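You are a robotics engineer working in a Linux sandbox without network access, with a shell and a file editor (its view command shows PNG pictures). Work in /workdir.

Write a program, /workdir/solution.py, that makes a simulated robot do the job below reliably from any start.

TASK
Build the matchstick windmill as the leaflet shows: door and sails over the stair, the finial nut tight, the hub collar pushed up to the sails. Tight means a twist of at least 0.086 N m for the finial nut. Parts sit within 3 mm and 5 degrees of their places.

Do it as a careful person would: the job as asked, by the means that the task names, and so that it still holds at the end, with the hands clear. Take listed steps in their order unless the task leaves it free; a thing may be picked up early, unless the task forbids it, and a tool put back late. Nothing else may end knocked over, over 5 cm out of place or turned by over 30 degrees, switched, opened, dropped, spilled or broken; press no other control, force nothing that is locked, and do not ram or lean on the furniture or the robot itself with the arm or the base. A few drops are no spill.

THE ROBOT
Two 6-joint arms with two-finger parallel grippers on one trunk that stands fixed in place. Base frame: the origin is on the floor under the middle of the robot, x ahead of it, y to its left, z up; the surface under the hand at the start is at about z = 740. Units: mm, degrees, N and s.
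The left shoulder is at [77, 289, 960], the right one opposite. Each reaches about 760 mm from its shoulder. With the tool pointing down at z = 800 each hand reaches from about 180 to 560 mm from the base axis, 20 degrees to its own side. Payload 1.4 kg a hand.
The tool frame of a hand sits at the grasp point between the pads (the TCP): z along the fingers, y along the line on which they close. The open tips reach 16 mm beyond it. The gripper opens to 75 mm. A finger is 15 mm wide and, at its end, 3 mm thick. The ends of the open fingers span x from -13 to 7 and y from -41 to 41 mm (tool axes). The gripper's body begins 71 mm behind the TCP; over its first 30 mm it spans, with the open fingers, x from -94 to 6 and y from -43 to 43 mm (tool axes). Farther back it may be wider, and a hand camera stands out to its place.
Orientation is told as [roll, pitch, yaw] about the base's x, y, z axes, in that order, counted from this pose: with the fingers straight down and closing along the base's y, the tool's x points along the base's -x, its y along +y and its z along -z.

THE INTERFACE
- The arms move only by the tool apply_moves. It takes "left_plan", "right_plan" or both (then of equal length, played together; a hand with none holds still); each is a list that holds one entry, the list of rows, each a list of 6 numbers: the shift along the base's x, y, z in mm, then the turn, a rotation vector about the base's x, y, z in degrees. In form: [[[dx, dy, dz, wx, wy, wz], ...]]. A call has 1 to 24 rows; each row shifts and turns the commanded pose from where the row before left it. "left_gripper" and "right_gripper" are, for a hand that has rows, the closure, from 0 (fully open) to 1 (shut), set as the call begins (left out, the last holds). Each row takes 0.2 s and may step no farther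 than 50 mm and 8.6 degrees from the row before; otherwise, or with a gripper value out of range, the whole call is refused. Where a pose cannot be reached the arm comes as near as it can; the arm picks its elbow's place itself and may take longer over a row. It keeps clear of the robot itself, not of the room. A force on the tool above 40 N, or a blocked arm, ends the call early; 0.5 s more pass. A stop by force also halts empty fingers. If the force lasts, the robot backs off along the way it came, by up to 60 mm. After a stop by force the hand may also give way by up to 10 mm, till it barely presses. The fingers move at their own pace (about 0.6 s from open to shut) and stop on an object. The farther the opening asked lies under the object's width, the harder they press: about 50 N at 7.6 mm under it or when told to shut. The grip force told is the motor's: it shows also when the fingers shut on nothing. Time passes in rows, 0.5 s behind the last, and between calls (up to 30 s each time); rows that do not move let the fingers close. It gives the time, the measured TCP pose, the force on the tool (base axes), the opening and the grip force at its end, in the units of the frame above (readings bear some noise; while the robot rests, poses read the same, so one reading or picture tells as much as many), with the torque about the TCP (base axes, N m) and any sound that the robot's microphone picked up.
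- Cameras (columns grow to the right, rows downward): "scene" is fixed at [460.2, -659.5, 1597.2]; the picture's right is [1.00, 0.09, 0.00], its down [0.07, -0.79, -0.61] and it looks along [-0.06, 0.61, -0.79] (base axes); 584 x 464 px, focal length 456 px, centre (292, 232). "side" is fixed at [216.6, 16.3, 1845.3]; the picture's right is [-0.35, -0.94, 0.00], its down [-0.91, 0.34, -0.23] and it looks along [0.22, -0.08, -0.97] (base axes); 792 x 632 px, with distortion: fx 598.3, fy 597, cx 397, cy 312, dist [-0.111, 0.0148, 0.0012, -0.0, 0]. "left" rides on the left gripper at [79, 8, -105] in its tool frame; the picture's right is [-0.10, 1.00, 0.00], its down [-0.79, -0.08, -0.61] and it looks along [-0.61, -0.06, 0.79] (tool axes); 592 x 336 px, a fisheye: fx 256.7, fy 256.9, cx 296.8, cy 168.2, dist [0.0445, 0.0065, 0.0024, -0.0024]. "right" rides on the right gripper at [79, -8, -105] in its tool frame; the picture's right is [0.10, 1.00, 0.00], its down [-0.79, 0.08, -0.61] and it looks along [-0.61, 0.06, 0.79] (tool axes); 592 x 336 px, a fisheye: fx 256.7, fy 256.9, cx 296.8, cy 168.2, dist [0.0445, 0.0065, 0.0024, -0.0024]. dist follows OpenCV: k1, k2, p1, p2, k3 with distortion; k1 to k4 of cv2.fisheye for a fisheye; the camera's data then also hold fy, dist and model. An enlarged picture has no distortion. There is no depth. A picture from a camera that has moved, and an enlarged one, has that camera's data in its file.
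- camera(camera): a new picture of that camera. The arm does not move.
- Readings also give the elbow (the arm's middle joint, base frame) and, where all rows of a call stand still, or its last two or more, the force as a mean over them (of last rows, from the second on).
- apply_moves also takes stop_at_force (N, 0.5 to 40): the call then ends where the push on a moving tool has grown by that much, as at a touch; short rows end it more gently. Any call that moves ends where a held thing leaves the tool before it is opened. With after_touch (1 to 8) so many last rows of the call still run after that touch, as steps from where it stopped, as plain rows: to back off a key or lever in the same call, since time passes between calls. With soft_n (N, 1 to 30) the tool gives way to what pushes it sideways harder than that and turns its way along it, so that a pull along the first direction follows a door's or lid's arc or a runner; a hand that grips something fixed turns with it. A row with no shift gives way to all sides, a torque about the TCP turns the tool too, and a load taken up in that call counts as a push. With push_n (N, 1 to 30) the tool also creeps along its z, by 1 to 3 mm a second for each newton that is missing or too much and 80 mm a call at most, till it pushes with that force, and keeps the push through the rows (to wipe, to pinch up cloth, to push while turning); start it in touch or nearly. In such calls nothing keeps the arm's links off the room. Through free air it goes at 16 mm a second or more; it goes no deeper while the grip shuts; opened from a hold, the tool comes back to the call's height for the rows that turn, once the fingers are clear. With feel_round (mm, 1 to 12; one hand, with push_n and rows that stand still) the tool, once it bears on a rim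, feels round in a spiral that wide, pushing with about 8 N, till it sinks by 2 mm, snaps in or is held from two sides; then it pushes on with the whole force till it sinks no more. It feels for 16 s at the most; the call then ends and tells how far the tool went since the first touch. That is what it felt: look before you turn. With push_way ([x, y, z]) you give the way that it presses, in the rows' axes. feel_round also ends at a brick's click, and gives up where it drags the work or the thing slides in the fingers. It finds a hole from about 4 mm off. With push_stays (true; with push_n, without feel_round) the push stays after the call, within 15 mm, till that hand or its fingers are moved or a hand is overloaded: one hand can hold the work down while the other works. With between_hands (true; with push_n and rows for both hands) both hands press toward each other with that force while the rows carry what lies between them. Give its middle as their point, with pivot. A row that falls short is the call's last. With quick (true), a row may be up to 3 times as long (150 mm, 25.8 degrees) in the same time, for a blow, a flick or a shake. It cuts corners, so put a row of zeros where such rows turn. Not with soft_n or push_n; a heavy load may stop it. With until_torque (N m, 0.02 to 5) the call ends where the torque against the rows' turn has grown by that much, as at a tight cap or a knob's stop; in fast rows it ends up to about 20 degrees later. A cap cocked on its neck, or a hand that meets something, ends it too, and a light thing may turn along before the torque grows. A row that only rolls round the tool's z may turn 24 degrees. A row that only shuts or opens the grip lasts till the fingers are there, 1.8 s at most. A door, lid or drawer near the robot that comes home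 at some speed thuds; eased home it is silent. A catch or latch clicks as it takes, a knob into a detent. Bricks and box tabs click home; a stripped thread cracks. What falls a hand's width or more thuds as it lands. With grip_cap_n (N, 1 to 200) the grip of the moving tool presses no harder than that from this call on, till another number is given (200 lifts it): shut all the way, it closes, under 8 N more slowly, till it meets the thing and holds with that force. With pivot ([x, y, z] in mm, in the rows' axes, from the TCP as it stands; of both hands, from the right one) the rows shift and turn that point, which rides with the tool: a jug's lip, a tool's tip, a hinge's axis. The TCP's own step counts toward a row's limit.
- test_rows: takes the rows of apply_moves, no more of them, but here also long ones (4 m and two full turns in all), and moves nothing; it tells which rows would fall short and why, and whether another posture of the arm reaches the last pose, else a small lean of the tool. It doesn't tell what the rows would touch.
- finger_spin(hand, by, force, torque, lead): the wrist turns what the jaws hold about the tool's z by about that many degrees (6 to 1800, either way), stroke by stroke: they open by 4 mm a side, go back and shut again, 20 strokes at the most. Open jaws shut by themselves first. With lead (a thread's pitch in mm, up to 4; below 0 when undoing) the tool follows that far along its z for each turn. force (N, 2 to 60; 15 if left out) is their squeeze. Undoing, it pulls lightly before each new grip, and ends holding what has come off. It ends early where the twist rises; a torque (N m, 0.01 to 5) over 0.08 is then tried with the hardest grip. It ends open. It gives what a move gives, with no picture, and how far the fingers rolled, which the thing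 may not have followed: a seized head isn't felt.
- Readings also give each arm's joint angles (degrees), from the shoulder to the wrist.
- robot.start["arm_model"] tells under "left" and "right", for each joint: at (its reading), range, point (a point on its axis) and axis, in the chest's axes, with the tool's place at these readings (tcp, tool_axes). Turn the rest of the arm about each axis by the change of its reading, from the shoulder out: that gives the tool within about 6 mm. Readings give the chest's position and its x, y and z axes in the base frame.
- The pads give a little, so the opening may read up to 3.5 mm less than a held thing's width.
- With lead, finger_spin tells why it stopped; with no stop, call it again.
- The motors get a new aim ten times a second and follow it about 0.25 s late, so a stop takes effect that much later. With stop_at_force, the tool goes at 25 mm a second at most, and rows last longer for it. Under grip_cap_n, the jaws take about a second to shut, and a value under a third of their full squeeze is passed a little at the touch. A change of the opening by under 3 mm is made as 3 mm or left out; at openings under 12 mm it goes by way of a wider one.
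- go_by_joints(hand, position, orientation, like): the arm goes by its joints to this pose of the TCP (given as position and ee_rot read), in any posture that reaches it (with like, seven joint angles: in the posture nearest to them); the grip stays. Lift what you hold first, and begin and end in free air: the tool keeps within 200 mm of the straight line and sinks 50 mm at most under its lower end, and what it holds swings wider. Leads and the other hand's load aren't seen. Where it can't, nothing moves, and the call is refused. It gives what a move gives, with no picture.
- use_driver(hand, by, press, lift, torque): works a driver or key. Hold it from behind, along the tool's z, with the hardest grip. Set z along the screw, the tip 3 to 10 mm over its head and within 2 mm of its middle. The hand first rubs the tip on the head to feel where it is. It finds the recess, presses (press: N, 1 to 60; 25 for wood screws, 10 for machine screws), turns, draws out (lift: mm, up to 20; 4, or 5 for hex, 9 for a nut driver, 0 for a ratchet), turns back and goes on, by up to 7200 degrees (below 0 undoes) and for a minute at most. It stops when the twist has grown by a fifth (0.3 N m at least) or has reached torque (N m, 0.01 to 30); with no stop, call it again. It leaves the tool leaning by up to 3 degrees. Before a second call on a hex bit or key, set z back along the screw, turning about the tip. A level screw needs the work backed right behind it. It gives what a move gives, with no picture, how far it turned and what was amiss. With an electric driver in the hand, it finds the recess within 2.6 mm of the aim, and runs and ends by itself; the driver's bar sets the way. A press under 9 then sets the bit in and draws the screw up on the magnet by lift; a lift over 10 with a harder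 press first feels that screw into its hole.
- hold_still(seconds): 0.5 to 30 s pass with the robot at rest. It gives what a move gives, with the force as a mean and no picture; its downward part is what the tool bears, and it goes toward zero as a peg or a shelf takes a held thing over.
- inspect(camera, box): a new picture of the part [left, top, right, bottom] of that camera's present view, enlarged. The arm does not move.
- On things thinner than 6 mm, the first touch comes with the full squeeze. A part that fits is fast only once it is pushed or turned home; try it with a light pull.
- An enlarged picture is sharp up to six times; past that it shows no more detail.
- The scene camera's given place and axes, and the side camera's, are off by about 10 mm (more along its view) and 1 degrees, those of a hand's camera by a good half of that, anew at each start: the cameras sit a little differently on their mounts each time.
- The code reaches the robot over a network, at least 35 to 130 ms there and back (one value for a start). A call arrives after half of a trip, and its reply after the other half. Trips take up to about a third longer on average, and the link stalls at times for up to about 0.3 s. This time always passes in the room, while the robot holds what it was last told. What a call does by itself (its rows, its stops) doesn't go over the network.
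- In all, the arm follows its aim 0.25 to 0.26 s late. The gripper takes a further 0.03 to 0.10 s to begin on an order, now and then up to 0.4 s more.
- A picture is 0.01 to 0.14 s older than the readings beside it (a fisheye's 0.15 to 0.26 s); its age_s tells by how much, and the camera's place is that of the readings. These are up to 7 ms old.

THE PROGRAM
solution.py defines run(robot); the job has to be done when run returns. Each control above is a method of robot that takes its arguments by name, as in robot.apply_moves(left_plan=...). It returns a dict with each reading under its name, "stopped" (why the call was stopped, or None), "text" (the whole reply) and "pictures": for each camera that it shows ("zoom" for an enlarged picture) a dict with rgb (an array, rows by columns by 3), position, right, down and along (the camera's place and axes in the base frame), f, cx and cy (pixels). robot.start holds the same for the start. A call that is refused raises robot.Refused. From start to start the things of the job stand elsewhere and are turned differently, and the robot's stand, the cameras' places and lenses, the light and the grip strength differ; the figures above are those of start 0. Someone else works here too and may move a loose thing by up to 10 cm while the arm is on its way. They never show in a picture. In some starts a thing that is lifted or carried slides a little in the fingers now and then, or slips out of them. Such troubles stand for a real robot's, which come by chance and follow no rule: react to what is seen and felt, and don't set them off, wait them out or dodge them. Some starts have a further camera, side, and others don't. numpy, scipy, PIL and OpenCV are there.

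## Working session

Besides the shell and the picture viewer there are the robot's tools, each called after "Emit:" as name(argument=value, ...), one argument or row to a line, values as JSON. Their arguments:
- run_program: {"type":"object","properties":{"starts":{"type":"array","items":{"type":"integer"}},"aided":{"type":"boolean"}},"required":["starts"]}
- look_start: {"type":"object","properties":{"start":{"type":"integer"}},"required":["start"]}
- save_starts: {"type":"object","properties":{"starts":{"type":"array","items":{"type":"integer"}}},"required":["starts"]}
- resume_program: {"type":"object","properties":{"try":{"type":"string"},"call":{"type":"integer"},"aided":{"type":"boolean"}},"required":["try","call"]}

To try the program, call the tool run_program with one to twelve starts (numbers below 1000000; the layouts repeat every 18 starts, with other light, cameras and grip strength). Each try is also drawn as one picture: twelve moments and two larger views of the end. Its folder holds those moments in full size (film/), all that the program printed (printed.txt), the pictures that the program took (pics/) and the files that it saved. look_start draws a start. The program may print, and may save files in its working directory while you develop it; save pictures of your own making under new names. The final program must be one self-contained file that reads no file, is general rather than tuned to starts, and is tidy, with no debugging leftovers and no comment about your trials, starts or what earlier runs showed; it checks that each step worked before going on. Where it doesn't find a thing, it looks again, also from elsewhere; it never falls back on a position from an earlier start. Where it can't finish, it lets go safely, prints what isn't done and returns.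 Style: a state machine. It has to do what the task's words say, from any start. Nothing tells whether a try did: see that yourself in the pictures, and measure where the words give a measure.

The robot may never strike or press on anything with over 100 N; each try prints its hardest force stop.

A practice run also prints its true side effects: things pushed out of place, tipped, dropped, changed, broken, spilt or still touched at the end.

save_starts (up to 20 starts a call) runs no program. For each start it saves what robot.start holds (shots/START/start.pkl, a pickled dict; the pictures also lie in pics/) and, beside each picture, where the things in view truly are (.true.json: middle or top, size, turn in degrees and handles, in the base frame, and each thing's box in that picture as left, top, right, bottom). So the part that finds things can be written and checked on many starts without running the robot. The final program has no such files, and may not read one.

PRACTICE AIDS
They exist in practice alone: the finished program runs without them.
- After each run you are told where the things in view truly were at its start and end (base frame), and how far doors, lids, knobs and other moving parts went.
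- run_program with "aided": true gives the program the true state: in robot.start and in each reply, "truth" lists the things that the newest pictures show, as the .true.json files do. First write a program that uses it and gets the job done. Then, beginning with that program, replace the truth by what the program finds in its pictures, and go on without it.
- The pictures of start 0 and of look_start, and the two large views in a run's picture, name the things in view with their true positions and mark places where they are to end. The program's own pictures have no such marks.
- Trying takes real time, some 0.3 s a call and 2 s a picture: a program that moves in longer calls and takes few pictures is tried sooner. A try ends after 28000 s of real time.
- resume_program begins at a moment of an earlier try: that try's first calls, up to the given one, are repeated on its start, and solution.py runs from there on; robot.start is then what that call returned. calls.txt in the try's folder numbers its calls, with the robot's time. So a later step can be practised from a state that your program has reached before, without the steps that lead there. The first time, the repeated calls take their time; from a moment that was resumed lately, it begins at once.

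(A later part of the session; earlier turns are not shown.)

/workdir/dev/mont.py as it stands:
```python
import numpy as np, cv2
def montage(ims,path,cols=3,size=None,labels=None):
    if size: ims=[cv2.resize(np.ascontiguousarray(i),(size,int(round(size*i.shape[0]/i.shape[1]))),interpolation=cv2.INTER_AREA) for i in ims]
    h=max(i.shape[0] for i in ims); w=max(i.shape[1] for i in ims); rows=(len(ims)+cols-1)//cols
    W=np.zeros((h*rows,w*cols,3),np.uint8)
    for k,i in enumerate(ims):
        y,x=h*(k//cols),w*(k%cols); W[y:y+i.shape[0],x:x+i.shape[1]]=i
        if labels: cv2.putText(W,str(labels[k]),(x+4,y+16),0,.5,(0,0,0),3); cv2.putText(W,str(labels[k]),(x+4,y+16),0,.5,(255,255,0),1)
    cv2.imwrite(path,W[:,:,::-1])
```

```bash
cd /workdir; cat src/l_work.py
```

```text
from k_find import *

# ----------------------------------------------------------------------------
# Handling: taking a part, setting it down, and joining it to the mill
# ----------------------------------------------------------------------------

GRIP_FORCE = 25.0
BLOCKED = 7.0           # how far the fingers may miss a grasp without something being in their way
SEATED = 0.9            # how far a part may fall short of its seat
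# How far, between two looks, the ground may move, the tower's top, a part on it (upright or level) and a held part.
GROUND_PLAY, TOWER_PLAY = spread([0.5, 0.5, 0.1], [0.1, 0.1, 0.5]), spread([1, 1, 0.4], [1, 1, 2])
SEAT_PLAY = {False: spread(0.3, [0.7, 0.7, 1.5]), True: spread([1.5, 0.6, 0.6], 1.5)}
GRIP_PLAY = spread([1, 0.25, 1], [0.7, 2, 0.7])


class Fitter:
    """Takes parts and puts them together."""

    def __init__(self, scene, finder):
        self.scene, self.finder = scene, finder

    def reach_in(self, hand, tool):
        """Goes from the stand-off to a grasp: first into line, then along the fingers."""
        near = tool @ shift(0, 0, -20)
        nearer = tool @ shift(0, 0, -4)
        hand.follow(hand.joints_along(np.vstack([straight(hand.tool, near, 6), straight(near, nearer, 4),
                                                 straight(nearer, tool, 1.1)])))
        for tolerance, beyond in ((2.5, 0), (4.5, 0.6)):
            missed = gap(hand.tool, tool)
            if tolerance < norm(missed[:3]) < 1.6 * BLOCKED:
                hand.glide(moved(tool, beyond * missed), 2)

    def close_on(self, hand, part, width, force=GRIP_FORCE):
        hand.squeeze(force)
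        note('closed', hand.opening, width)  #dev
        if not max(width - 4.5, 0.8) < hand.opening < width + 1.2:
            raise Trouble(f"the fingers have not closed on the {part.name} as they should")

    def grip(self, part, move, tool):
        """Goes in from the stand-off and closes the fingers on a part."""
        hand = move.hand
        self.reach_in(hand, tool)
        missed = gap(np.eye(4), inv(hand.tool) @ tool)
        note('missed', missed)  #dev
        if norm(missed[:3]) > BLOCKED:
            hand.back_off(BACK_OFF - norm(missed[:3]))
            raise Trouble(f"something keeps the fingers from the {part.name}")
        self.close_on(hand, part, move.grasp.width)
        hand.load = Load(part, move.grasp, small_motion(missed * [1, 0, 1, 0, 1, 0]) @ inv(move.grasp.tool))
        part.holder, part.sighting, part.doubted, part.in_holder, part.handled = None, None, None, False, True

    def take(self, part, move):
        """Grips a part and lifts it."""
        scene, hand = self.scene, move.hand
        skew = inv(part.pose) @ move.source
        scene.park(scene.other(hand))
        scene.travel(hand, move.source @ move.grasp.tool @ shift(0, 0, -BACK_OFF), move.pick_opening)
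        self.finder.confirm(hand, part)
        self.grip(part, move, part.pose @ skew @ move.grasp.tool)
        hand.glide(part.lift(part.pose) @ hand.tool)
        part.pose = hand.tool @ hand.load.pose
        self.check_load(hand)

    def come_to_seat(self, part, move):
        """Stands off a part that is on its way to its seat, with the other camera watching."""
        scene, hand = self.scene, move.hand
        scene.park(scene.other(hand))
        scene.travel(hand, part.pose @ move.grasp.tool @ shift(0, 0, -BACK_OFF), move.pick_opening)
        points = apply(np.array([part.goal(), part.pose]), part.skin.samples[:10]).reshape(-1, 3)
        scene.watch(scene.other(hand), points, [part, part.parent], [part.goal() @ move.grasp.tool])
        if self.check_seat(part, hand) is None:
            raise Missing(part)

    def check_load(self, hand):
        """Refines how a part sits in the hand, if the hand's own camera shows it well enough."""
        part = hand.load.part
        centre = apply(hand.tool @ hand.load.pose, part.shape.centre)
        with contextlib.suppress(Unseen):
            self.finder.sight_load(hand, [self.scene.look(hand, centre, part.shape.radius + 25)])

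    def let_go(self, hand, opening):
        hand.grip(opening)
        hand.load = None
        hand.back_off(BACK_OFF)

    def set_down(self, move):
        """Leaves the held part on the mat."""
        hand, part = move.hand, move.hand.load.part
        self.scene.travel(hand, shift(LIFT * Z) @ move.target @ inv(hand.load.pose))
        if not hand.load.to_be_righted:
            self.check_load(hand)
        hand.glide(shift(8 * Z) @ move.target @ inv(hand.load.pose))
        hand.glide(shift(-1.5 * Z) @ move.target @ inv(hand.load.pose), 3)
        part.pose = self.finder.settle(part, (hand.tool @ hand.load.pose)[None])[0][0]
        self.let_go(hand, move.leave_opening)
        with contextlib.suppress(Elsewhere, Missing):
            self.finder.confirm(hand, part)

    def put_away(self, hand):
        """Leaves the held part at a free place on the mat, or else as low as there is room right under the hand."""
        part = hand.load.part
        with contextlib.suppress(NoWay):
            return self.set_down(Planner(self.scene, part).to_mat())
        tools = shift(np.outer(np.arange(0, -300, -3), Z)) @ hand.tool
        rooms = self.scene.room(hand, tools, carried=shape_balls(part.shape, hand.load.pose), enough=4)
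        free = (rooms > min(0, rooms[0] - 1)) & (slack(hand.model.joints(tools)) > 2)
        hand.glide(tools[max(np.cumprod(free).sum() - 1, 0)], 3)
        part.pose = hand.tool @ hand.load.pose
        part.forget()
        self.let_go(hand, hand.opening + 12)

    def get_clear(self, hand):
        """Takes a hand away from what it touches; it keeps a part unless that is caught on its seat."""
        hand.reset()
        if hand.load and not hand.holds():
            hand.load.part.pose = hand.tool @ hand.load.pose
            hand.load.part.forget()
            hand.load = None
        if hand.load and not hand.load.part.is_caught():
            part, at = hand.load.part, hand.tool @ hand.load.pose
            if part.is_at_seat(at) or apply(at, part.shape.corners)[:, 2].min() < MAT_HEIGHT + 20:
                hand.glide(part.lift(at) @ hand.tool, 3)
            return
        if hand.reply[f"{hand.name}_grasp_force"] > 3:
            hand.grip(hand.opening + 12)
        hand.load = None
        backs = np.array([0, 12, 24, 36])
        rooms = self.scene.room(hand, hand.tool @ shift(np.outer(-backs, Z)), enough=12)
        if rooms.argmax():
            hand.back_off(backs[rooms.argmax()])

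    # Joining

    def views_of_joint(self, hand, part, at=None, strained=False):
        at = hand.tool @ hand.load.pose if at is None else at
        middle = (apply(at, part.shape.centre) + apply(part.goal(), part.mouth)) / 2
        scene, radius = self.scene, max(part.shape.radius + 25, 55)
        return [scene.look(hand, middle, radius, strained), scene.look(scene.other(hand), middle, radius)]

    def disturbances(self, part, pushed):
        """The ways in which the mill may have given way, likeliest first.

        Each is a motion of the tower, how far the part's guide has slid along with the part, and a handicap.
        """
        scene, height = self.scene, part.parent.centre[2]
        yield np.eye(4), 0, 0
        for share in (0.6, 1) if abs(pushed) > 2 and part.is_on_guide() else ():
            slid = min(share * pushed, part.guide.miss(part.guide.pose)[0])
            if abs(slid) > 2:
                yield np.eye(4), slid, 0.01
        for share in (0.5, 1) if part.level and pushed > 2 else ():
            yield scene.lean(share * pushed * part.way, height), 0, 0.01
        if part.parent is not scene.ground:
            yield part.parent.place() @ inv(part.parent.pose), 0, 0.06
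        for angle in (-6, 6, -12, 12, -18, 18, -24, 24) if part.parent is not scene.ground else ():
            yield scene.twist(angle * DEG), 0, 0.1

    def guess_joint(self, part, at, motion, slid, view, reach, hand):
        """Guesses, by body, at a part, its parent, what else is on that, and the hand that holds it."""
        parent = part.parent
        play = (GROUND_PLAY if parent is self.scene.ground else TOWER_PLAY) * (reach / 2.5) ** 2
        guesses = {parent: Guess(parent.shape, motion @ parent.pose, play)}
        for other in self.scene.built_on(parent):
            along = shift(slid * other.level * parent.pose[:3, :3] @ part.way)
            guesses[other] = Guess(other.shape, motion @ along @ other.pose, SEAT_PLAY[other.level], guesses[parent])
        if hand:
            guesses[hand] = Guess(hand.gripper().shape, view.tool, spread(0.25, 0.1), view)
            guesses[part] = Guess(part.shape, at, oriented(GRIP_PLAY, view.tool), guesses[hand])
        else:
            guesses[part] = Guess(part.shape, motion @ at, spread(1.5, 3), guesses[parent])
        return guesses

    def share_of_mill(self, part, fits):
        """How well a part's parent, and what is on that, are seen."""
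        own = [fits[body] for body in [part.parent, *self.scene.built_on(part.parent)]]
        return np.average([fit.share for fit in own], weights=[fit.expected + 1e-6 for fit in own])

    def fit_joint(self, part, at, views, reach, hand=None, pushed=0.0):
        """Fits a part together with the mill, however that has given way, and moves the views to match."""
        scene, tries = self.scene, []
        for motion, slid, handicap in self.disturbances(part, pushed):
            if tries and max(tries)[0] > (0.55 if handicap > 0.05 else 0.8):
                break
            own = [copy.copy(view) for view in views]
            guesses = self.guess_joint(part, at, motion, slid, own[0], reach, hand)
            below = [Body(body.shape, motion @ body.pose) if body in scene.parts and body.built else body
                     for body in scene.standing(guesses)]
            fits = dict(zip(guesses, fit_together(list(guesses.values()), own, below, reach)))
            tries.append((self.share_of_mill(part, fits) - handicap, len(tries), fits, own))
        *_, fits, own = max(tries)
        views[:] = own
        self.follow_sails(part, fits, views)
        note('joint', part, at, fits, views)  #dev
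        return fits

    def follow_sails(self, part, fits, views):
        """Looks along the shaft for a sail that is not seen where it was, for it slides easily."""
        sails = [other for other in self.scene.built_on(part.parent) if other.guide is not other.parent]
        for sail in [sail for sail in sails if fits[sail].share < 0.45 and fits[sail].expected > 40]:
            others = [Body(body.shape, fits[body].pose) for body in self.scene.parts if body in fits and body != sail]
            way = fits[part.parent].pose[:3, :3] @ sail.way
            best = max((fit_shape(sail.shape, shift(step * way) @ fits[sail].pose, spread(1.5, 2), views, others, 3)
                        for step in (-12, -8, -4, 4, 8)), key=lambda fit: fit.share)
            note('sail', sail.name, int(100 * fits[sail].share), int(100 * best.share), gap(fits[sail].pose, best.pose)[:3])  #dev
            if best.share > max(0.38, fits[sail].share + 0.15):
                fits[sail] = best

    def take_over(self, part, fits, strained=False):
        """Notes the fitted poses. Under strain the mill gives way a little, so the parent's pose at rest is kept."""
        if not strained:
            self.scene.move(part.parent, fits[part.parent].pose)
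        back = part.parent.pose @ inv(fits[part.parent].pose)
        for other in self.scene.built_on(part.parent):
            if fits[other].share > 0.4:
                self.scene.move(other, back @ fits[other].pose)
        self.scene.move(part, back @ fits[part].pose)

    def fit_held(self, hand, views, reaches, pushed):
        """Fits a held part at its joint, searching farther if need be; gives the fits and their views."""
        load, tries = hand.load, []
        cocked = norm(gap(load.centred(), load.pose)[3:]) > 1.5 * DEG
        for reach in reaches:
            for held in [load.centred()] + [load.pose] * int(cocked):
                own = list(views)
                fits = self.fit_joint(load.part, own[0].tool @ held, own, reach, hand, pushed)
                shares = fits[load.part].share, self.share_of_mill(load.part, fits), fits[hand].share
                tries.append((sum(shares), -len(tries), min(shares[:2]), fits, own))
            if max(tries)[2] > 0.53:
                break
        return max(tries)[3:]

    def measure(self, hand, strained=False, thorough=False):
        """Finds the held part and the mill from both cameras; tells by how much the mill has given way."""
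        part, views = hand.load.part, self.views_of_joint(hand, hand.load.part, strained=strained)
        pushed = part.miss(part.pose)[0] - part.miss(views[0].tool @ hand.load.pose)[0]
        pushed = pushed if strained else min(pushed, 0)
        fits, views = self.fit_held(hand, views, (4 if strained or thorough else 2.5, 8), pushed)
        if thorough or fits[part].share < (0.3 if strained and part.level else 0.5):
            self.finder.sight_load(hand, [copy.copy(view) for view in views], thorough)
            fits, views = self.fit_held(hand, views, (2.5,), pushed)
        if fits[part].share < (0.3 if strained else 0.42) or self.share_of_mill(part, fits) < 0.42:
            raise Unseen(f"the {part.name} and its seat are not seen well")
        if fits[part].share > 0.5 or not strained:
            hand.load.pose = inv(views[0].tool) @ fits[part].pose
        if not strained:
            self.scene.adopt([hand, self.scene.other(hand)], views)
        given = norm(gap(part.parent.pose, fits[part.parent].pose)[:3])
        self.take_over(part, fits, strained)
        note('measured', part, strained)  #dev
        return given

    def hold_at(self, hand, short):
        """The tool's pose that holds the part so far short of its seat."""
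        return hand.load.part.goal(short) @ inv(hand.load.pose)

    def watch_joint(self, hand):
        """Brings the other camera to watch a held part and its seat, and checks how the part is held."""
        scene, part = self.scene, hand.load.part
        points = apply(np.array([part.goal(), hand.tool @ hand.load.pose]), part.skin.samples[:14])
        ends = [about(part.goal()[:3, 3], turn(Z, angle)) @ self.hold_at(hand, part.halt)
                for angle in sorted({0, part.twist / 2, part.twist}, key=abs)]
        scene.watch(scene.other(hand), points.reshape(-1, 3), [part.parent], ends + [ends[-1] @ shift(0, 0, -BACK_OFF)])
        self.measure(hand, thorough=True)

    def present(self, move):
        """Brings the held part before its seat; gives the pose in the hand that it was meant to have."""
        hand, part = move.hand, move.hand.load.part
        meant = hand.load.pose = hand.load.pose @ inv(move.target) @ part.goal(part.halt)
        self.scene.park(self.scene.other(hand))
        self.scene.travel(hand, self.hold_at(hand, part.depth + HOVER))
        self.watch_joint(hand)
        return meant

    def hover(self, hand):
        """Holds the part just clear of its guide."""
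        part = hand.load.part
        for clear in (4.5, 7, 9):
            hand.glide(part.skew() @ self.hold_at(hand, part.depth + clear), 3)
            if part.entered(hand.tool @ hand.load.pose) < part.gate - part.depth - 2:
                break

    def feel_guide(self, hand):
        """Takes from the readings that a held part has met its guide. Only a picture can tell that it is caught."""
        part, at = hand.load.part, hand.tool @ hand.load.pose
        if part.is_at_seat(at) and not (part.is_at_seat(part.pose) and part.entered(part.pose) > part.entered(at)):
            part.pose = part.skew() @ part.goal(part.gate - min(part.entered(at), part.catch - 0.5))

    def enter(self, hand, misses):
        """Aims the held part's mouth at the tight place; tells whether it has found it.

        The aim allows for the misses of earlier tries, to which that of this try is added.
        """
        part = hand.load.part
        if not part.sticks():
            self.hover(hand)
            self.measure(hand)
        if part.sticks():
            note('sticks', part.entered(part.pose), part.guide.miss(part.guide.pose)[0])  #dev
            return True
        gate = apply(part.skew() @ part.goal(part.gate - (0.7 if part.level else 0.3)), part.mouth)
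        way = (part.skew() @ part.parent.pose)[:3, :3] @ part.way
        aside = 0.4 * (len(misses) > 2) * self.scene.random.normal(size=3) - sum(misses) / (len(misses) + 1.5)
        spot = gate + aside - (aside @ way) * way
        hand.peck(apply(hand.load.pose, part.mouth), spot, way, 4.5)
        misses.append(np.zeros(3))
        note('peck', part.entered(hand.tool @ hand.load.pose), hand.force)  #dev
        if not part.level and 0 < part.entered(hand.tool @ hand.load.pose) < 3.5:
            hand.glide(self.hold_at(hand, part.gate - 6), 2)
        if part.entered(hand.tool @ hand.load.pose) < (-1 if part.level else 1):
            return False
        self.measure(hand, strained=True)
        note('entered', part.entered(part.pose), part.astray(part.pose))  #dev
        misses[-1] = np.clip(apply(part.pose, part.mouth) - spot, -3, 3)
        return part.entered(part.pose) > 1.5 or part.level and part.astray(part.pose) < 1.25

    def steering(self, part, rise):
        """The motion that lifts the front of the head by some degrees and turns it toward its place."""
        head, engaged = part.parent, part.entered(part.pose) > 3
        yaw = np.clip(gap(head.pose, head.place())[5], -3 * DEG, 3 * DEG) * engaged
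        return self.scene.twist(yaw) @ about(apply(head.pose, 25 * X), turn(Y, rise * DEG))

    def press_down(self, hand):
        """Lowers the held part until it is at its seat or goes no farther; tells whether it would stay on."""
        part, stalls = hand.load.part, 0
        short = part.miss(part.pose)[0]
        while short > SEATED + 0.6 * stalls and stalls < 3:
            hand.glide(self.hold_at(hand, -1.5 - 1.5 * stalls), 3)
            self.measure(hand, strained=True)
            before, short = short, part.miss(part.pose)[0]
            note('push', short, hand.force)  #dev
            stalls += before - short < 2
        return part.is_caught()

    def slide_on(self, hand):
        """Slides the held part along, step by step, as far as it goes easily; tells whether it would stay on."""
        part, stalls, given = hand.load.part, 0, 0
        short = part.miss(part.pose)[0]
        while short - part.halt > SEATED + 0.6 * stalls and stalls < (2 if part.is_caught() else 4):
            entered = part.entered(part.pose)
            if stalls and entered < 0.3:
                return False
            steering = self.steering(part, part.rise + (0, -1.2, 1, 0)[stalls])
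            if given > 3.5:
                hand.glide(steering @ self.hold_at(hand, short - 1), 2)
            skew, onward = (part.skew(), part.gate - entered) if entered < 3 else (np.eye(4), short)
            aim = self.hold_at(hand, max(onward - np.clip(entered + 4, 5.5, 9), part.halt - 0.5 - stalls))
            hand.glide(steering @ skew @ aim, 3)
            try:
                given = self.measure(hand, strained=True)
            except Unseen:
                part.pose = hand.tool @ hand.load.pose
                return entered > 2 and part.is_caught()
            before, short = short, part.miss(part.pose)[0]
            note('push', short, given, hand.force)  #dev
            stalls += before - short < 1.5
        if given > 3.5 and part.is_caught():
            hand.glide(self.steering(part, part.rise) @ self.hold_at(hand, short - 1.5), 2)
            with contextlib.suppress(Unseen):
                self.measure(hand, strained=True)
        return part.is_caught()

    def nudge(self, part, move):
        """Pushes a level part home with the finger tips. As it is not held, it finds its own way."""
        hand, tool = move.hand, move.grasp.tool
        self.reach_in(hand, part.pose @ tool)
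        for beyond in (2, 2.5, 3, 4, 4):
            touch = part.pose @ shift(PUSH_GAP * part.way) @ tool
            way = gap(touch, self.steering(part, part.rise) @ part.goal(-PUSH_GAP - beyond) @ tool)
            hand.glide(touch, 2)
            hand.glide(moved(touch, way * min(1, 10 / norm(way[:3]))), 2)
            hand.glide(shift(-(PUSH_GAP + 3) * part.way) @ hand.tool, 1.5)
            part.pose = part.goal(max(part.miss(part.pose)[0] - 10, 0))
            short = self.check_seat(part, hand)
            if short is None or short < SEATED:
                break
            hand.glide(part.pose @ tool, 3)
        hand.back_off(BACK_OFF)

    def check_seat(self, part, hand):
        """Finds from both cameras how far a part that is not held falls short of its seat; None if it is not there."""
        expected = np.clip(0 if part.pose is None else part.miss(part.pose)[0], 0, part.depth)
        views, part.built = self.views_of_joint(hand, part, part.goal(expected)), False
        fits = self.fit_joint(part, part.goal(expected), views, 3)
        if self.share_of_mill(part, fits) > 0.42 and fits[part].share < 0.7:
            self.take_over(part, fits)
            tries = [fit_shape(part.shape, part.goal(short), spread(1.5, 3), views, self.scene.standing([part]), 3)
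                     for short in np.arange(0, part.depth + 2, 4)]
            best = max(tries, key=lambda fit: fit.share)
            if best.share > fits[part].share + 0.05:
                fits = self.fit_joint(part, best.pose, views, 2)
        if min(fits[part].share, self.share_of_mill(part, fits)) < 0.42 or fits[part].count < 15:
            part.forget()
            return None
        self.scene.adopt([hand, self.scene.other(hand)], views)
        self.take_over(part, fits)
        note('seat', part, *part.miss(part.pose))  #dev
        return part.miss(part.pose)[0]

    def face_seat(self, part):
        """Puts both cameras where they see a part's seat from different sides."""
        scene, points = self.scene, apply(part.goal(), part.skin.samples[:16])
        first, second = scene.random.permutation(scene.hands)
        scene.park(second)
        scene.face(first, points, [part], (230, 290, 360), scene.random.uniform(30, 70) * DEG)
        scene.watch(second, points, [part])
```

```bash
cd /workdir; cat src/n_job.py; ls runs/074_start317 runs/074_start317/pics | head -30; wc -l runs/074_start31[78]/calls.txt; ls runs/074_start317/pics | wc -l
```

```text
from m_screw import *

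# ----------------------------------------------------------------------------
# The job, as a state machine: each state does one step and gives the next state
# ----------------------------------------------------------------------------

SETBACKS_ALLOWED = 12   # for each part
CARRIES_ALLOWED = 16    # for each part
COLLAR_GAP = 0.7        # a wider gap between the collar and the sails calls for another push


class Job:
    def __init__(self, robot):
        self.scene = Scene(robot)
        self.parts = self.scene.parts = make_parts(self.scene.ground)
        self.finder = Finder(self.scene)
        self.worker = Screwer(self.scene, self.finder)
        named = {part.name: part for part in self.parts}
        self.roof, self.nut, self.collar = named["roof"], named["finial nut"], named["hub collar"]
        self.tower = self.parts[self.parts.index(named["door tier"]):self.parts.index(self.roof)]
        self.part, self.move = None, None
        self.done, self.twists, self.last_pushes = set(), 0, 0
        self.setbacks, self.carries = collections.Counter(), collections.Counter()

    def run(self, state=None):
        state = state or self.choose
        while state:
            note('state', self, state)  #dev
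            try:
                state = state()
            except (Trouble, self.scene.robot.Refused, ValueError, IndexError) as trouble:
                print(f"setback: {trouble}")
                note('trouble', trouble)  #dev
                self.setbacks[self.part] += 1
                if state == self.give_up:
                    break
                state = self.recover if self.setbacks[self.part] <= SETBACKS_ALLOWED else self.give_up
        self.report()

    def choose(self):
        """Picks the first step that is not done."""
        if any(hand.load for hand in self.scene.hands):
            return self.plan
        if "calibrate" not in self.done:
            return self.calibrate
        if "survey" not in self.done:
            return self.survey
        for self.part in self.parts:
            if not self.part.built:
                return self.locate
            if self.part is self.nut and "tighten" not in self.done:
                return self.tighten
            if self.part is self.nut and "straighten" not in self.done:
                return self.review
        return self.finish if "inspect" in self.done else self.inspect

    def calibrate(self):
        for hand in self.scene.hands:
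            if len(hand.model.sightings) < 3:
                self.scene.calibrate(hand)
            self.scene.park(hand)
        self.done.add("calibrate")
        return self.choose

    def survey(self):
        for swing in (0, 40 * DEG):
            if any(part.pose is None and part.holder is None for part in self.parts):
                self.finder.survey(swing)
        self.scene.keep_out = [self.scene.surroundings]
        self.done.add("survey")
        return self.choose

    def locate(self):
        """Finds the next part: on its seat, if it may have got there, or else on the table."""
        part = self.part
        if part.handled and (part.pose is None or part.is_at_seat(part.pose)):
            self.worker.face_seat(part)
            if self.worker.check_seat(part, self.scene.hands[0]) is None:
                part.forget()
            elif part.is_seated():
                return self.accept
            elif part.is_caught():
                return self.nudge if part.level else self.press_home
        if part.pose is None:
            self.finder.search(part)
        self.finder.examine(part)
        return self.make_room

    def make_room(self):
        """Turns to a neighbour first, if that is in the way."""
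        self.part = Planner(self.scene, self.part).hindrance() or self.part
        self.finder.examine(self.part)
        return self.plan

    def plan(self):
        """Plans the next carry: toward the seat, or aside for a part whose turn has not come."""
        planner = Planner(self.scene, self.part)
        try:
            self.move = planner.to_seat() if self.part is self.scene.next_part() else planner.to_mat()
        except NoWay:
            if planner.holder:
                planner.holder.load.right_by_mat()
            else:
                self.part.forget()
            raise
        note('plan', planner, self.move)  #dev
        if not self.move.hand.load:
            return self.take
        return self.present if self.move.final else self.set_down

    def take(self):
        self.carries[self.part] += 1
        if self.carries[self.part] > CARRIES_ALLOWED:
            return self.give_up
        try:
            self.worker.take(self.part, self.move)
        except Elsewhere:
            if self.carries[self.part] > CARRIES_ALLOWED / 4:
                raise
            return self.choose
        return self.plan

    def set_down(self):
        self.worker.set_down(self.move)
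        return self.choose

    def present(self):
        hand = self.move.hand
        meant = self.worker.present(self.move)
        mm, degrees = self.part.apart(meant, hand.load.pose)
        return self.join if mm < 3 and degrees < 8 else self.plan

    def join(self):
        hand, worker, misses = self.move.hand, self.worker, []
        push = worker.slide_on if self.part.level else worker.press_down
        push = worker.start_thread if self.part is self.nut else push
        if not any(worker.enter(hand, misses) and push(hand) for _ in range(8)):
            raise Trouble(f"the {self.part.name} does not go on")
        return self.let_go

    def let_go(self):
        part, hand = self.part, self.move.hand
        self.worker.let_go(hand, self.move.leave_opening)
        self.worker.check_seat(part, hand)
        if part.level and part.is_caught() and not part.is_seated():
            return self.nudge
        return self.accept

    def accept(self):
        if not self.part.is_seated():
            raise Trouble(f"the {self.part.name} is not seen on its seat")
        self.part.built, self.scene.poor_eyes = True, []
        return self.choose

    def press_home(self):
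        """Grips an upright part again that has stayed short of its seat, and presses it down."""
        part = self.part
        self.move = Planner(self.scene, part).in_place([part.goal() @ inv(part.pose)])
        self.worker.come_to_seat(part, self.move)
        self.worker.grip(part, self.move, part.pose @ self.move.grasp.tool)
        self.worker.press_down(self.move.hand)
        return self.let_go

    def nudge(self):
        """Pushes a level part home that is already on its guide."""
        part = self.part
        motions = [part.goal(share * part.miss(part.pose)[0] - PUSH_GAP) @ inv(part.pose) for share in (0.5, 0)]
        self.move = Planner(self.scene, part, grasps=part.pushes()).in_place(motions)
        self.worker.come_to_seat(part, self.move)
        self.worker.nudge(part, self.move)
        return self.accept

    def tighten(self):
        self.worker.screw_down(self.nut)
        self.done.add("tighten")
        return self.choose

    def review(self):
        """Looks the mill over; notes the parts that have come off it, and whether the tower is twisted."""
        self.worker.face_mill()
        missing = self.worker.survey_mill(self.scene.hands)
        for part in reversed(missing):
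            if not any(other.built and other.parent is part for other in self.parts):
                part.forget()
        if not self.nut.built:
            self.done -= {"tighten", "straighten"}
        if "tighten" in self.done and not missing and self.twists < 5 and self.worker.next_twist(self.tower, 1.5):
            return self.straighten
        self.done |= {"straighten"} if "tighten" in self.done else set()
        return self.choose

    def straighten(self):
        self.twists += 1
        self.worker.straighten(self.tower, self.roof)
        return self.review

    def inspect(self):
        """Looks the finished mill over, and checks once more that the collar is up to the sails."""
        if self.review() == self.straighten:
            return self.straighten
        if all(part.built for part in self.parts):
            self.part = collar = self.collar
            self.worker.face_seat(collar)
            short = self.worker.check_seat(collar, self.scene.hands[0])
            if short is not None and short > COLLAR_GAP and collar.is_caught() and self.last_pushes < 2:
                self.last_pushes += 1
                return self.nudge
            collar.built = short is not None and collar.is_seated()
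            if not collar.built:
                raise Trouble("the hub collar is not seen up against the sails")
            self.done.add("inspect")
        return self.choose

    def recover(self):
        """Gets the hands clear after a setback and looks the mill over; if setbacks keep coming, begins afresh."""
        scene, part, afresh = self.scene, self.part, self.setbacks[self.part] % 3 == 0
        scene.poor_eyes += [(hand.tool @ hand.mount)[:3, 3] for hand in scene.hands]
        if move := self.move:
            at = move.target if move.hand.load or move.source is None else move.source
            move.part.shunned.append((move.hand, move.grasp, at @ move.grasp.tool))
            if move.hand.holds() and part.level and not part.is_caught() and not afresh:
                self.worker.feel_guide(move.hand)
                if part.is_on_guide():
                    return self.look_again
            self.move = None
        for hand in sorted(scene.hands, key=lambda hand: hand.load is not None):
            with contextlib.suppress(Trouble):
                self.worker.get_clear(hand)
        holder = next((hand for hand in scene.hands if hand.load), None)
        if holder:
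            with contextlib.suppress(NoWay):
                scene.park(scene.other(holder))
            if not afresh:
                return self.choose
            self.worker.set_down(Planner(scene, holder.load.part).to_mat())
        elif afresh and part and not part.built:
            part.forget()
        return self.review if self.parts[0].built else self.choose

    def look_again(self):
        """Makes sure that a held part has come off its guide before it is taken away, or it would pull that out."""
        hand = self.move.hand
        hand.reset()
        if not self.part.sticks():
            self.worker.hover(hand)
        self.worker.watch_joint(hand)
        if self.part.sticks():
            return self.join
        self.worker.get_clear(hand)
        return self.plan

    def give_up(self):
        for hand in self.scene.hands:
            with contextlib.suppress(Trouble):
                self.worker.get_clear(hand)
            if hand.load:
                self.worker.put_away(hand)
        return self.finish

    def finish(self):
        for hand in self.scene.hands:
            self.scene.park(hand)

    def report(self):
        undone = [f"the {part.name} is not on" for part in self.parts if not part.built]
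        undone += ["the finial nut is not tight"] * ("tighten" not in self.done)
        print("not done: " + "; ".join(undone) if undone else "the windmill is built")


def run(robot):
    Job(robot).run()
runs/074_start317:
calls.txt
film
film.png
pics
printed.txt
solution.py

runs/074_start317/pics:
000_left.json
000_left.png
000_right.json
000_right.png
000_scene.json
000_scene.png
000_side.json
000_side.png
003_zoom.json
003_zoom.png
004_zoom.json
004_zoom.png
005_zoom.json
005_zoom.png
008_zoom.json
008_zoom.png
010_zoom.json
010_zoom.png
013_zoom.json
013_zoom.png
015_zoom.json
 1151 runs/074_start317/calls.txt
 2090 runs/074_start318/calls.txt
 3241 total
816
```

```bash
cd /workdir; sed -n 262,285p src/i_parts.py; grep -n "def vane_solids" -A22 src/d_kit.py; cut -c1-170 runs/074_start317/calls.txt | awk 'NR>700' | grep -n -i "spin\|stopped\|grip" | head -60
```

```text
    by_height = Grip(26, (12, 45), (-20, 20), (22, 0), z_room=(-20, 20), turns=[pose(turn(X, 90 * DEG), (0, 0, 13))],
                     margins=(6,), cost=2, the_way=((-10, 10), (-10, 10)))
    head = Part("head", head_solids(), once, [by_sides, by_top, by_height], narrow, shift(0, 0, 30), 11)
    roof = Part("roof", roof_solids(), square,
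                [Grip(44, (-22, 22), (0, 9), (0, 5), z_room=(0, 200), turns=square[:2], margins=(0.4,))],
                head, shift(0, 0, 26), 31.5)
    by_rim = Grip(17.8, (-3.5, 3.5), (0, 12), (0, 6), (-8.9, 8.9), (-1, 200), turns_about(Z, 24)[:12], (3,))
    nut = Part("finial nut", nut_solids(), turns_about(Z, 24), [by_rim], head, shift(0, 0, 48), 9.5)
    by_faces = [Grip(5, (-7.5, 26.5), (18, 46), best, z_room=(13, 200), margins=(6,), cost=cost)
                for best, cost in (((4, 31), 0), ((13, 37), 2))]
    by_edges = Grip(34, (-2.5, 2.5), (27, 39), (0, 33), (-2.5, 2.5), turns=[pose(turn(Z, 90 * DEG), (9.5, 0, 0))],
                    margins=(-0.3,), cost=6)
    vane = Part("tail vane", vane_solids(), once, by_faces + [by_edges], head, shift(33.5, 0, 13), 13)
    by_block = Grip(16, (-16, 0), (-8, 8), (-8, 0), (-200, 0), (-8, 8), turns_about(X, 4)[:2])
    shaft = Part("wind shaft", shaft_solids(), turns_about(X, 4), [by_block], head, shift(-30, 0, 15.4), 19, X)
    red = sail("red sail", RED, shift(-19.5, 0, 0), 29.5)
    blue = sail("blue sail", BLUE, pose(turn(X, 90 * DEG), (-26.5, 0, 0)), 22.5)
    by_flats = Grip(22, (-6, 6), (-4.6, 4.6), (0, 0), (-6, 6), (-11, 11), turns_about(X, 8)[:4], (3, 2))
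    collar = Part("hub collar", collar_solids(), [a @ b for a in turns_about(X, 4) for b in turns_about(Z, 2)],
                  [by_flats], head, shaft.seat @ shift(-36, 0, 0), 15.5, X)
    nut.least_tilt = vane.least_tilt = 7 * DEG
    roof.gate, vane.catch, shaft.catch, shaft.rise, collar.catch = 22.5, 5, 7.5, 1.5, 6
    nut.twist, nut.catch, nut.leeway = -70 * DEG, 1.5, 8
    shaft.leeway, red.leeway, blue.leeway, collar.leeway = 2.5, 2.5, 2.5, 1.3
62:def vane_solids():
63-    blade = [(-7.5, 13), (8, 13), (26.5, 27), (26.5, 51.7), (-7.5, 37.7)]
64-    edging = [(26.5, 51.7), (26.5, 53), (-7.5, 39), (-7.5, 37.7)]
65-    return [(np.array([(x, y, z) for x, z in outline for y in (-2.5, 2.5)], float), material)
66-            for outline, material in ((blade, WOOD), (edging, RED))] + [box(15, 5, (0, 13), WOOD)]
67-
68-
69-def shaft_solids():
70-    return placed(LAID, [stack(4, [(-45.5, 6), (-44.5, 8), (18, 8), (19, 6)], WOOD),
71-                         stack(4, [(-16, 16), (0, 16)], BROWN)])
72-
73-
74-def sail_solids(colour):
75-    solids = [box(7, 23.5, 23.5, colour), box(7.2, 9.3, 9.3, DARK), box(5, 132, 4.3, colour)]
76-    for sign in (-1, 1):
77-        solids.append(box(2, (sign * 21.3, sign * 65.9), 23.6, WHITE))
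78-        for y in np.linspace(22.4, 64.8, 5):
79-            solids.append(box(3.5, (sign * y - 1.2, sign * y + 1.2), 24, colour))
80-    return solids
81-
82-
83-def collar_solids():
84-    return placed(LAID, [stack(8, [(-6, 22), (6, 22)], GREEN)]) + [box(12.2, 8.4, 8.4, DARK)]
```

```bash
cd /workdir; cat dev/exp.py dev/stub.py dev/t300b.py dev/m.py; ls dev; sed -n 800,830p runs/074_start317/calls.txt | cut -c1-200
```

```text
import sys,os,pickle,time,re,builtins,traceback; sys.path[:0]=[os.environ.get('SRC','/workdir/src'),'/workdir/dev']
from n_job import *
import truth as TR
np.set_printoptions(precision=1, suppress=True, linewidth=170)
def fmt(g): return '[%.1f %.1f %.1f|%.1f %.1f %.1f]'%(*g[:3],*(g[3:]/DEG))
KNOWN=re.compile(r'^(t:|left_|right_|chest |(left|right) joints allow|stops so far)')
class G: offline=False; rec=None; log=None; job=None; t0=time.time(); stop=None; pics=True; last=None; ev=[]
def w(*a):
    if G.log is None: G.log=open('log.txt','w',buffering=1) if '/runs/' in os.getcwd() else sys.stdout
    print(G.rec.n if G.rec else '',*a,file=G.log)
class Rec:
    def __init__(s,robot,n=0): s.robot=robot; s.n=n; s.start=robot.start; s.Refused=robot.Refused; G.rec=s
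    def __getattr__(s,name):
        f=getattr(s.robot,name)
        def call(**k):
            r=f(**k); s.n+=1; s.last=r
            if not G.offline:
                os.makedirs('r',exist_ok=True); d=dict(r); d['pictures']={c:dict(p,rgb=cv2.imencode('.png',np.asarray(p['rgb']),[16,1])[1]) for c,p in r.get('pictures',{}).items()}
                pickle.dump((name,k,d),open('r/%04d.pkl'%s.n,'wb'))
                if name=='apply_moves':
                    h='left' if 'left_plan' in k else 'right'; F=np.array(r[h+'_ft_force'])
                    if norm(F)>14: w('  <force>',h,F)
            x=[l for l in r['text'].split('\n') if l.strip() and not KNOWN.match(l)]
            if name not in('inspect','camera') and (x or r['stopped']): w('  <%s> %s'%(name,' '.join(x)[:170]))
            return r
        return call
def overlay(view,bodies,others,name):
    if not G.pics or not G.rec: return
    im=view.rgb.copy(); e=Edges(view,bodies,list(others)+view.screens)
    for u in view.project(e.points): cv2.circle(im,tuple((u*8).round().astype(int)),5,(0,255,255),-1,cv2.LINE_AA,3)
    o='/workdir/tmp/o' if G.offline else 'o'; os.makedirs(o,exist_ok=True); cv2.imwrite(o+'/%04d_%s.jpg'%(G.rec.n,name),im[::-1,::-1,::-1],[1,80])
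def cams(V): return 'cam '+' '.join('%.2f/%d'%(v.fit.share,v.fit.count) for v in V)
class Done(Exception): pass
def snapshot(job):
    S=job.scene; P=job.parts
    H=[{k:v for k,v in h.__dict__.items() if k not in('robot','load','lens','reply')} for h in S.hands]
    L=[h.load and (P.index(h.load.part),h.load.grasp,h.load.pose) for h in S.hands]
    R=[{k:v for k,v in h.reply.items() if k!='pictures'} for h in S.hands]; m=job.move
    d=dict(H=H,L=L,R=R,lens=[h.lens for h in S.hands],board=S.board.pose,ground=S.ground.pose,P=[(p.pose,p.built,p.in_holder,p.last_place,p.handled) for p in P],done=job.done,n=G.rec.n,part=job.part and P.index(job.part),
           move=m and (S.hands.index(m.hand),m.grasp,(m.pick_opening,m.leave_opening),m.source,m.target,m.final))
    return d
def save(job,tag):
    d=snapshot(job); os.makedirs('ck',exist_ok=True)
    if not os.path.exists('ck/lens.pkl'): pickle.dump(d['lens'],open('ck/lens.pkl','wb'))
    del d['lens']; pickle.dump(d,open('ck/%04d_%s.pkl'%(G.rec.n,tag),'wb'))
class Fake:
    Refused=KeyError
    def __init__(s): s.start=pickle.load(open('/workdir/shots/0/start.pkl','rb'))
def load(run,n,robot=None,tag='*'):
    import glob; f=sorted(glob.glob(f'/workdir/runs/{run}/ck/{n:04d}_{tag}.pkl'),key=os.path.getmtime)[0]; d=pickle.load(open(f,'rb')); lens=pickle.load(open(f'/workdir/runs/{run}/ck/lens.pkl','rb'))
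    job=Job(Fake()); restore(job,d,lens,robot)
    return job,getattr(job,f.split('_')[-1][:-4].replace('-','_'),None)
def restore(job,d,lens,robot):
    S=job.scene; P=job.parts; rec=robot and Rec(robot,d['n']); S.robot=rec or S.robot; G.job=job
    for h,x,l,r,le in zip(S.hands,d['H'],d['L'],d['R'],lens):
        h.__dict__.update(x); h.robot=rec; h.reply=r; h.lens=le; h.load=l and Load(P[l[0]],l[1],l[2])
    S.set_board(d['board']); S.ground.pose=d['ground']; job.done=d['done']; job.part=None if d['part'] is None else P[d['part']]
    if 'survey' in job.done: S.keep_out=[S.surroundings]
    for p,x in zip(P,d['P']):
        p.pose,p.built,p.in_holder,p.last_place=x[:4]; p.handled=x[4] if len(x)>4 else p.built; p.in_holder=p.in_holder and p.pose is not None
        if p.handled: p.holder=None
    m=d['move']; job.move=m and Move(*([] if 'src_041' in os.environ.get('SRC','') else [job.part]),S.hands[m[0]],*m[1:])
def note(kind,*a):
    S=G.job and G.job.scene
    if kind=='state':
        job,st=a; G.job=job; n=st.__name__
        if n!='choose':
            w('==',n,job.part.name if job.part else '','%.0fs'%(time.time()-G.t0)); G.last=n
            if G.rec and not G.offline: save(job,n.replace('_','-'))
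        if G.stop and G.stop(job,n): raise Done
    elif kind=='trouble':
        isinstance(a[0],(ValueError,IndexError)) and print('BUG',traceback.format_exception(a[0])[-2:])
        tb=traceback.extract_tb(a[0].__traceback__); w('!!',a[0],'<'.join(t.name for t in tb[::-1][:5])); G.ev.append('%d %s: %s'%(G.rec.n,G.last,str(a[0])[:70]))
    elif kind=='seen':
        p,s=a; w(' seen',p.name,(p.centre-S.board.pose[:3,3]) if S else '','up',p.pose[2,:3].round(2).tolist(),'s%.2f c%.1f lead %.1f n%d'%(s.share,s.colour,s.lead,len(s.evidence)))
        if S: overlay(s.evidence[0].view,[p],S.bodies([p]),'seen_'+p.name[:4])
    elif kind=='confirm':
        p,s=a; w(' confirm',fmt(gap(p.pose,s.pose)),'s%.2f c%.1f'%(s.share,s.colour),cams([s.evidence[0].view])); overlay(s.evidence[0].view,[Body(p.shape,s.pose)],S.bodies([p]),'confirm_'+p.name[:4])
    elif kind=='load':
        p,s,at,n=a; w(' load',fmt(gap(at,s.pose)),'s%.2f c%.1f n%d'%(s.share,s.colour,n),cams([e.view for e in s.evidence]))
        for k,e in enumerate(s.evidence): overlay(e.view,[Body(p.shape,s.pose)],S.bodies([p]),'load%d_'%k+p.name[:4])
    elif kind=='joint':
        p,at,F,V=a; H=[h for h in F if isinstance(h,Hand)]; f,g=F[p],F[p.parent]
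        w(' joint own',fmt(gap(at,f.pose)),'%.2f'%f.share,'par',fmt(gap(p.parent.pose,g.pose)),'%.2f'%g.share,*['hand %s %.2f'%(fmt(gap(h.tool,F[h].pose)),F[h].share) for h in H],' '.join('%.1f'%F[b].share for b in F if b not in (p,p.parent,*H)))
        B=[Body(b.gripper().shape if b in H else b.shape,x.pose) for b,x in F.items()]
        for k,v in enumerate(V):
            v=copy.copy(v); v.screens=[s for s in v.screens if s.shape not in [b.shape for b in B]]; overlay(v,B,S.standing(list(F)),'joint%d_'%k+p.name[:4])
    elif kind=='measured':
        p,st=a; R=p.parent.pose[:3,:3]; off=(apply(p.pose,p.mouth)-apply(p.skew()@p.goal(p.gate),p.mouth))@(p.skew()[:3,:3]@R); w('  rel%s'%('*' if st else ''),fmt(np.r_[off,gap(p.skew()@p.goal(),p.pose)[3:]]))
    elif kind=='mill':
        B,F,V=a; w(' mill',' '.join('%s %.1f/%.1f(%.1f)'%(p.name[:3],norm(apply(p.place(),p.shape.centre)-apply(f.pose,p.shape.centre)),p.apart(p.place(),f.pose)[1],f.share) for p,f in zip(B,F)),cams(V))
        for k,v in enumerate(V): overlay(v,[Body(p.shape,f.pose) for p,f in zip(B,F)],S.standing(B),'mill%d'%k)
    elif kind=='plan':
        pl,m=a; T=m.target@m.grasp.tool; w(' plan',''.join('LR'[h] for _,h,_ in pl.legs),'cost %.1f'%pl.cost,'w',m.grasp.width,'open',m.pick_opening,m.leave_opening,'lean %.0f'%(np.arccos(-T[2,2])/DEG),'q',(m.hand.model.joints(T)/DEG).round())
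    elif kind=='bymill': a[0].expected and w(' bymill %.2f/%d'%(a[0].share,a[0].count),fmt(a[1]))
    elif kind=='missed': w(' missed',fmt(a[0]))
    elif kind=='seat': w(' seat %.1f aside %.1f abs'%a[1:],fmt(gap(a[0].place(),a[0].pose)))
    else: w(' '+kind,*[round(float(x),1) if isinstance(x,(float,np.floating)) else x for x in a])
builtins.note=note
def start_no(): return int(re.search(r'start(\d+)',os.getcwd()).group(1))
def seed(S,i):
    T=TR.things(i); B=TR.board_of(T); Q=TR.poses(T,B,S.parts); off=S.board.pose@inv(shift(*B,752))
    for p in S.parts: p.pose=off@Q[p.name] if p.name in Q else None
def drive(robot,resume=None,stop=None,before=None):
    G.stop=stop
    try:
        if resume: job,state=load(*resume,robot)
        else: job=Job(Rec(robot)); state=None
        G.job=job
        if before: state=before(job) or state
        job.run(state)
    except Done: print('stopped at',G.last,job.part and job.part.name)
    except Exception: t=traceback.format_exc(); w(t); print(''.join(t.splitlines(True)[-5:]))
    print('calls',G.rec.n,'%.0fs'%(time.time()-G.t0))
class Replay:
    Refused=KeyError
    def __init__(s,run,n): s.run=run; s.n=n; s.start=None
    def __getattr__(s,name):
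        def call(**k):
            s.n+=1; f=f'/workdir/runs/{s.run}/r/{s.n:04d}.pkl'
            if not os.path.exists(f) or s.n>G.until: raise Done
            nm,kk,d=pickle.load(open(f,'rb'))
            if nm!=name: print('diverged at',s.n,nm,name); raise Done
            for p in d['pictures'].values(): p['rgb']=cv2.imdecode(p['rgb'],1)
            return d
        return call
def replay(run,n,until=1e9,state=None,stop=None,tag='*'):
    """runs the job offline from checkpoint n on the recorded replies"""
    G.offline=True; G.until=until; G.stop=stop; job,st=load(run,n,Replay(run,n),tag)
    try: job.run(getattr(job,state) if state else st)
    except Done: pass
    return job
import sys; sys.path.insert(0,'/workdir/dev')
from exp import *
def run(robot):
    drive(robot,stop=lambda j,n: n=='recover' and len(G.ev)>15)
from exp import *
import json
G.offline=True; G.rec=type('R',(),{'n':1})()
name,k,d=pickle.load(open('/workdir/runs/071_start300/r/0680.pkl','rb')); pic=d['pictures']['zoom']; pic['rgb']=cv2.imdecode(pic['rgb'],1)
bad=json.load(open('/workdir/runs/070_start300/pics/711_zoom.json')); bad['rgb']=cv2.imread('/workdir/runs/070_start300/pics/711_zoom.png')[:,:,::-1].copy()
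print(k,{x:pic[x] for x in pic if x!='rgb'},'\n',{x:bad[x] for x in bad if x!='rgb'})
cv2.imwrite('/workdir/tmp/good.png',pic['rgb'][:,:,::-1])
for tag,P in (('good',pic),('bad',bad)):
  for dx,dz,ry in ((0,0,0),(0,1.8,0),(1,1,0),(-1,2,0),(0,-1,0)):
    job,_=load('071_start300',680,tag='plan'); S=job.scene; h=S.hands[1]; p=job.part
    h.load.pose=shift(dx,0,dz)@inv(h.load.grasp.tool)
    mount=h.mount_error@inv(h.reading)@camera_pose(pic); mount[:3,3]=h.mount[:3,3]
    v=View(P,h.tool,mount,apply(h.tool@h.load.pose,p.shape.centre),h.gain,[h.gripper(),*h.arm()[:3]]); v.fit=type('F',(),dict(share=0,count=0))
    v.doubt=spread(.01,.003)
    try: job.finder.sight_load(h,[v])
    except Unseen: print('unseen')
    print(tag,fmt(gap(shift(PAD),h.load.pose@h.load.grasp.tool@shift(PAD))))
# montage: python3 dev/m.py cols size files...
import sys; sys.path.insert(0,'/workdir/dev')
from mont import *
fs=sys.argv[3:]
montage([cv2.imread(f)[:,:,::-1] for f in fs],'/workdir/tmp/a.png',int(sys.argv[1]),int(sys.argv[2]),[f.split('/')[-1][:-4] for f in fs])
__pycache__
basic.py
bp.py
cams3.py
dims.py
e54.py
e55.py
e56.py
e57.py
e58.py
ed.py
errfit.py
ex.py
exp.py
exp_old.py
fitk.py
ft.py
gen.py
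grid0.py
grid1.py
grid2.py
jq.py
kin.py
kin0.py
lg.sh
m.py
mont.py
ms.py
pic.py
pk.py
plans.sh
plot.py
stub.py
sum.py
t1.py
t10.py
t11.py
t12.py
t13.py
t14.py
t146.py
t15.py
t16.py
t17.py
t18.py
t2.py
t20.py
t21.py
t22.py
t23.py
t24.py
t25.py
t26.py
t27.py
t28.py
t29.py
t3.py
t30.py
t300.py
t300b.py
t300c.py
t300d.py
t31.py
t32.py
t33.py
t34.py
t35.py
t36.py
t37.py
t38.py
t39.py
t4.py
t40.py
t41.py
t42.py
t43.py
t44.py
t45.py
t46.py
t47.py
t5.py
t50.py
t51.py
t52.py
t53.py
t54.py
t55.py
t56.py
t57.py
t58.py
t59.py
t5b.py
t6.py
t60.py
t61.py
t62.py
t63.py
t64.py
t65.py
t7.py
t70.py
t71.py
t72.py
t73.py
t74.py
t75.py
t8.py
t9.py
tf.py
tf.sh
tf1.py
truth.py
x42.py
800 1661.8 s apply_moves
801 1661.9 s inspect
802 1667.7 s apply_moves
803 1669.9 s apply_moves
804 1670.1 s inspect
805 1676.0 s apply_moves
806 1681.8 s apply_moves
807 1681.9 s inspect
808 1688.6 s apply_moves
809 1693.9 s apply_moves
810 1694.0 s inspect
811 1700.3 s go_by_joints
812 1701.2 s go_by_joints
813 1706.2 s apply_moves
814 1709.4 s apply_moves
815 1714.9 s apply_moves
816 1715.0 s inspect
817 1715.4 s inspect
818 1720.3 s apply_moves
819 1723.4 s apply_moves
820 1728.6 s apply_moves
821 1728.8 s inspect
822 1729.0 s inspect
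823 1729.3 s inspect
824 1729.5 s inspect
825 1735.3 s apply_moves
826 1739.5 s apply_moves
827 1739.6 s inspect
828 1743.8 s apply_moves
829 1743.9 s inspect
830 1749.7 s apply_moves
```

```bash
cd /workdir; export OMP_NUM_THREADS=1 OPENBLAS_NUM_THREADS=1; ls runs/074_start317/pics/*.png | sed 's/.*\///' | sort -n | awk -F_ '$1>640 && $1<830' | tr '\n' ' '; F=$(ls runs/074_start317/pics/*.png | sed 's/.*\///' | sort -n | awk -F_ '$1>680 && $1<800 {print "runs/074_start317/pics/"$0}'); python3 dev/m.py 8 230 $F
```

```text
649_zoom.png 650_zoom.png 657_zoom.png 658_zoom.png 663_zoom.png 664_zoom.png 666_zoom.png 667_zoom.png 669_zoom.png 670_zoom.png 672_zoom.png 673_zoom.png 675_zoom.png 676_zoom.png 678_zoom.png 679_zoom.png 681_zoom.png 682_zoom.png 684_zoom.png 685_zoom.png 687_zoom.png 688_zoom.png 691_zoom.png 692_zoom.png 694_zoom.png 695_zoom.png 697_zoom.png 698_zoom.png 700_zoom.png 701_zoom.png 703_zoom.png 704_zoom.png 707_zoom.png 708_zoom.png 709_zoom.png 715_zoom.png 716_zoom.png 722_zoom.png 723_zoom.png 724_zoom.png 730_zoom.png 731_zoom.png 733_zoom.png 734_zoom.png 736_zoom.png 737_zoom.png 739_zoom.png 740_zoom.png 742_zoom.png 743_zoom.png 745_zoom.png 746_zoom.png 748_zoom.png 749_zoom.png 751_zoom.png 752_zoom.png 754_zoom.png 755_zoom.png 757_zoom.png 758_zoom.png 760_zoom.png 761_zoom.png 764_zoom.png 765_zoom.png 772_zoom.png 773_zoom.png 776_zoom.png 778_zoom.png 779_zoom.png 782_zoom.png 783_zoom.png 787_zoom.png 790_zoom.png 795_zoom.png 799_zoom.png 807_zoom.png 808_zoom.png 814_zoom.png 815_zoom.png 816_zoom.png 817_zoom.png 821_zoom.png 823_zoom.png 826_zoom.png 828_zoom.png 
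```

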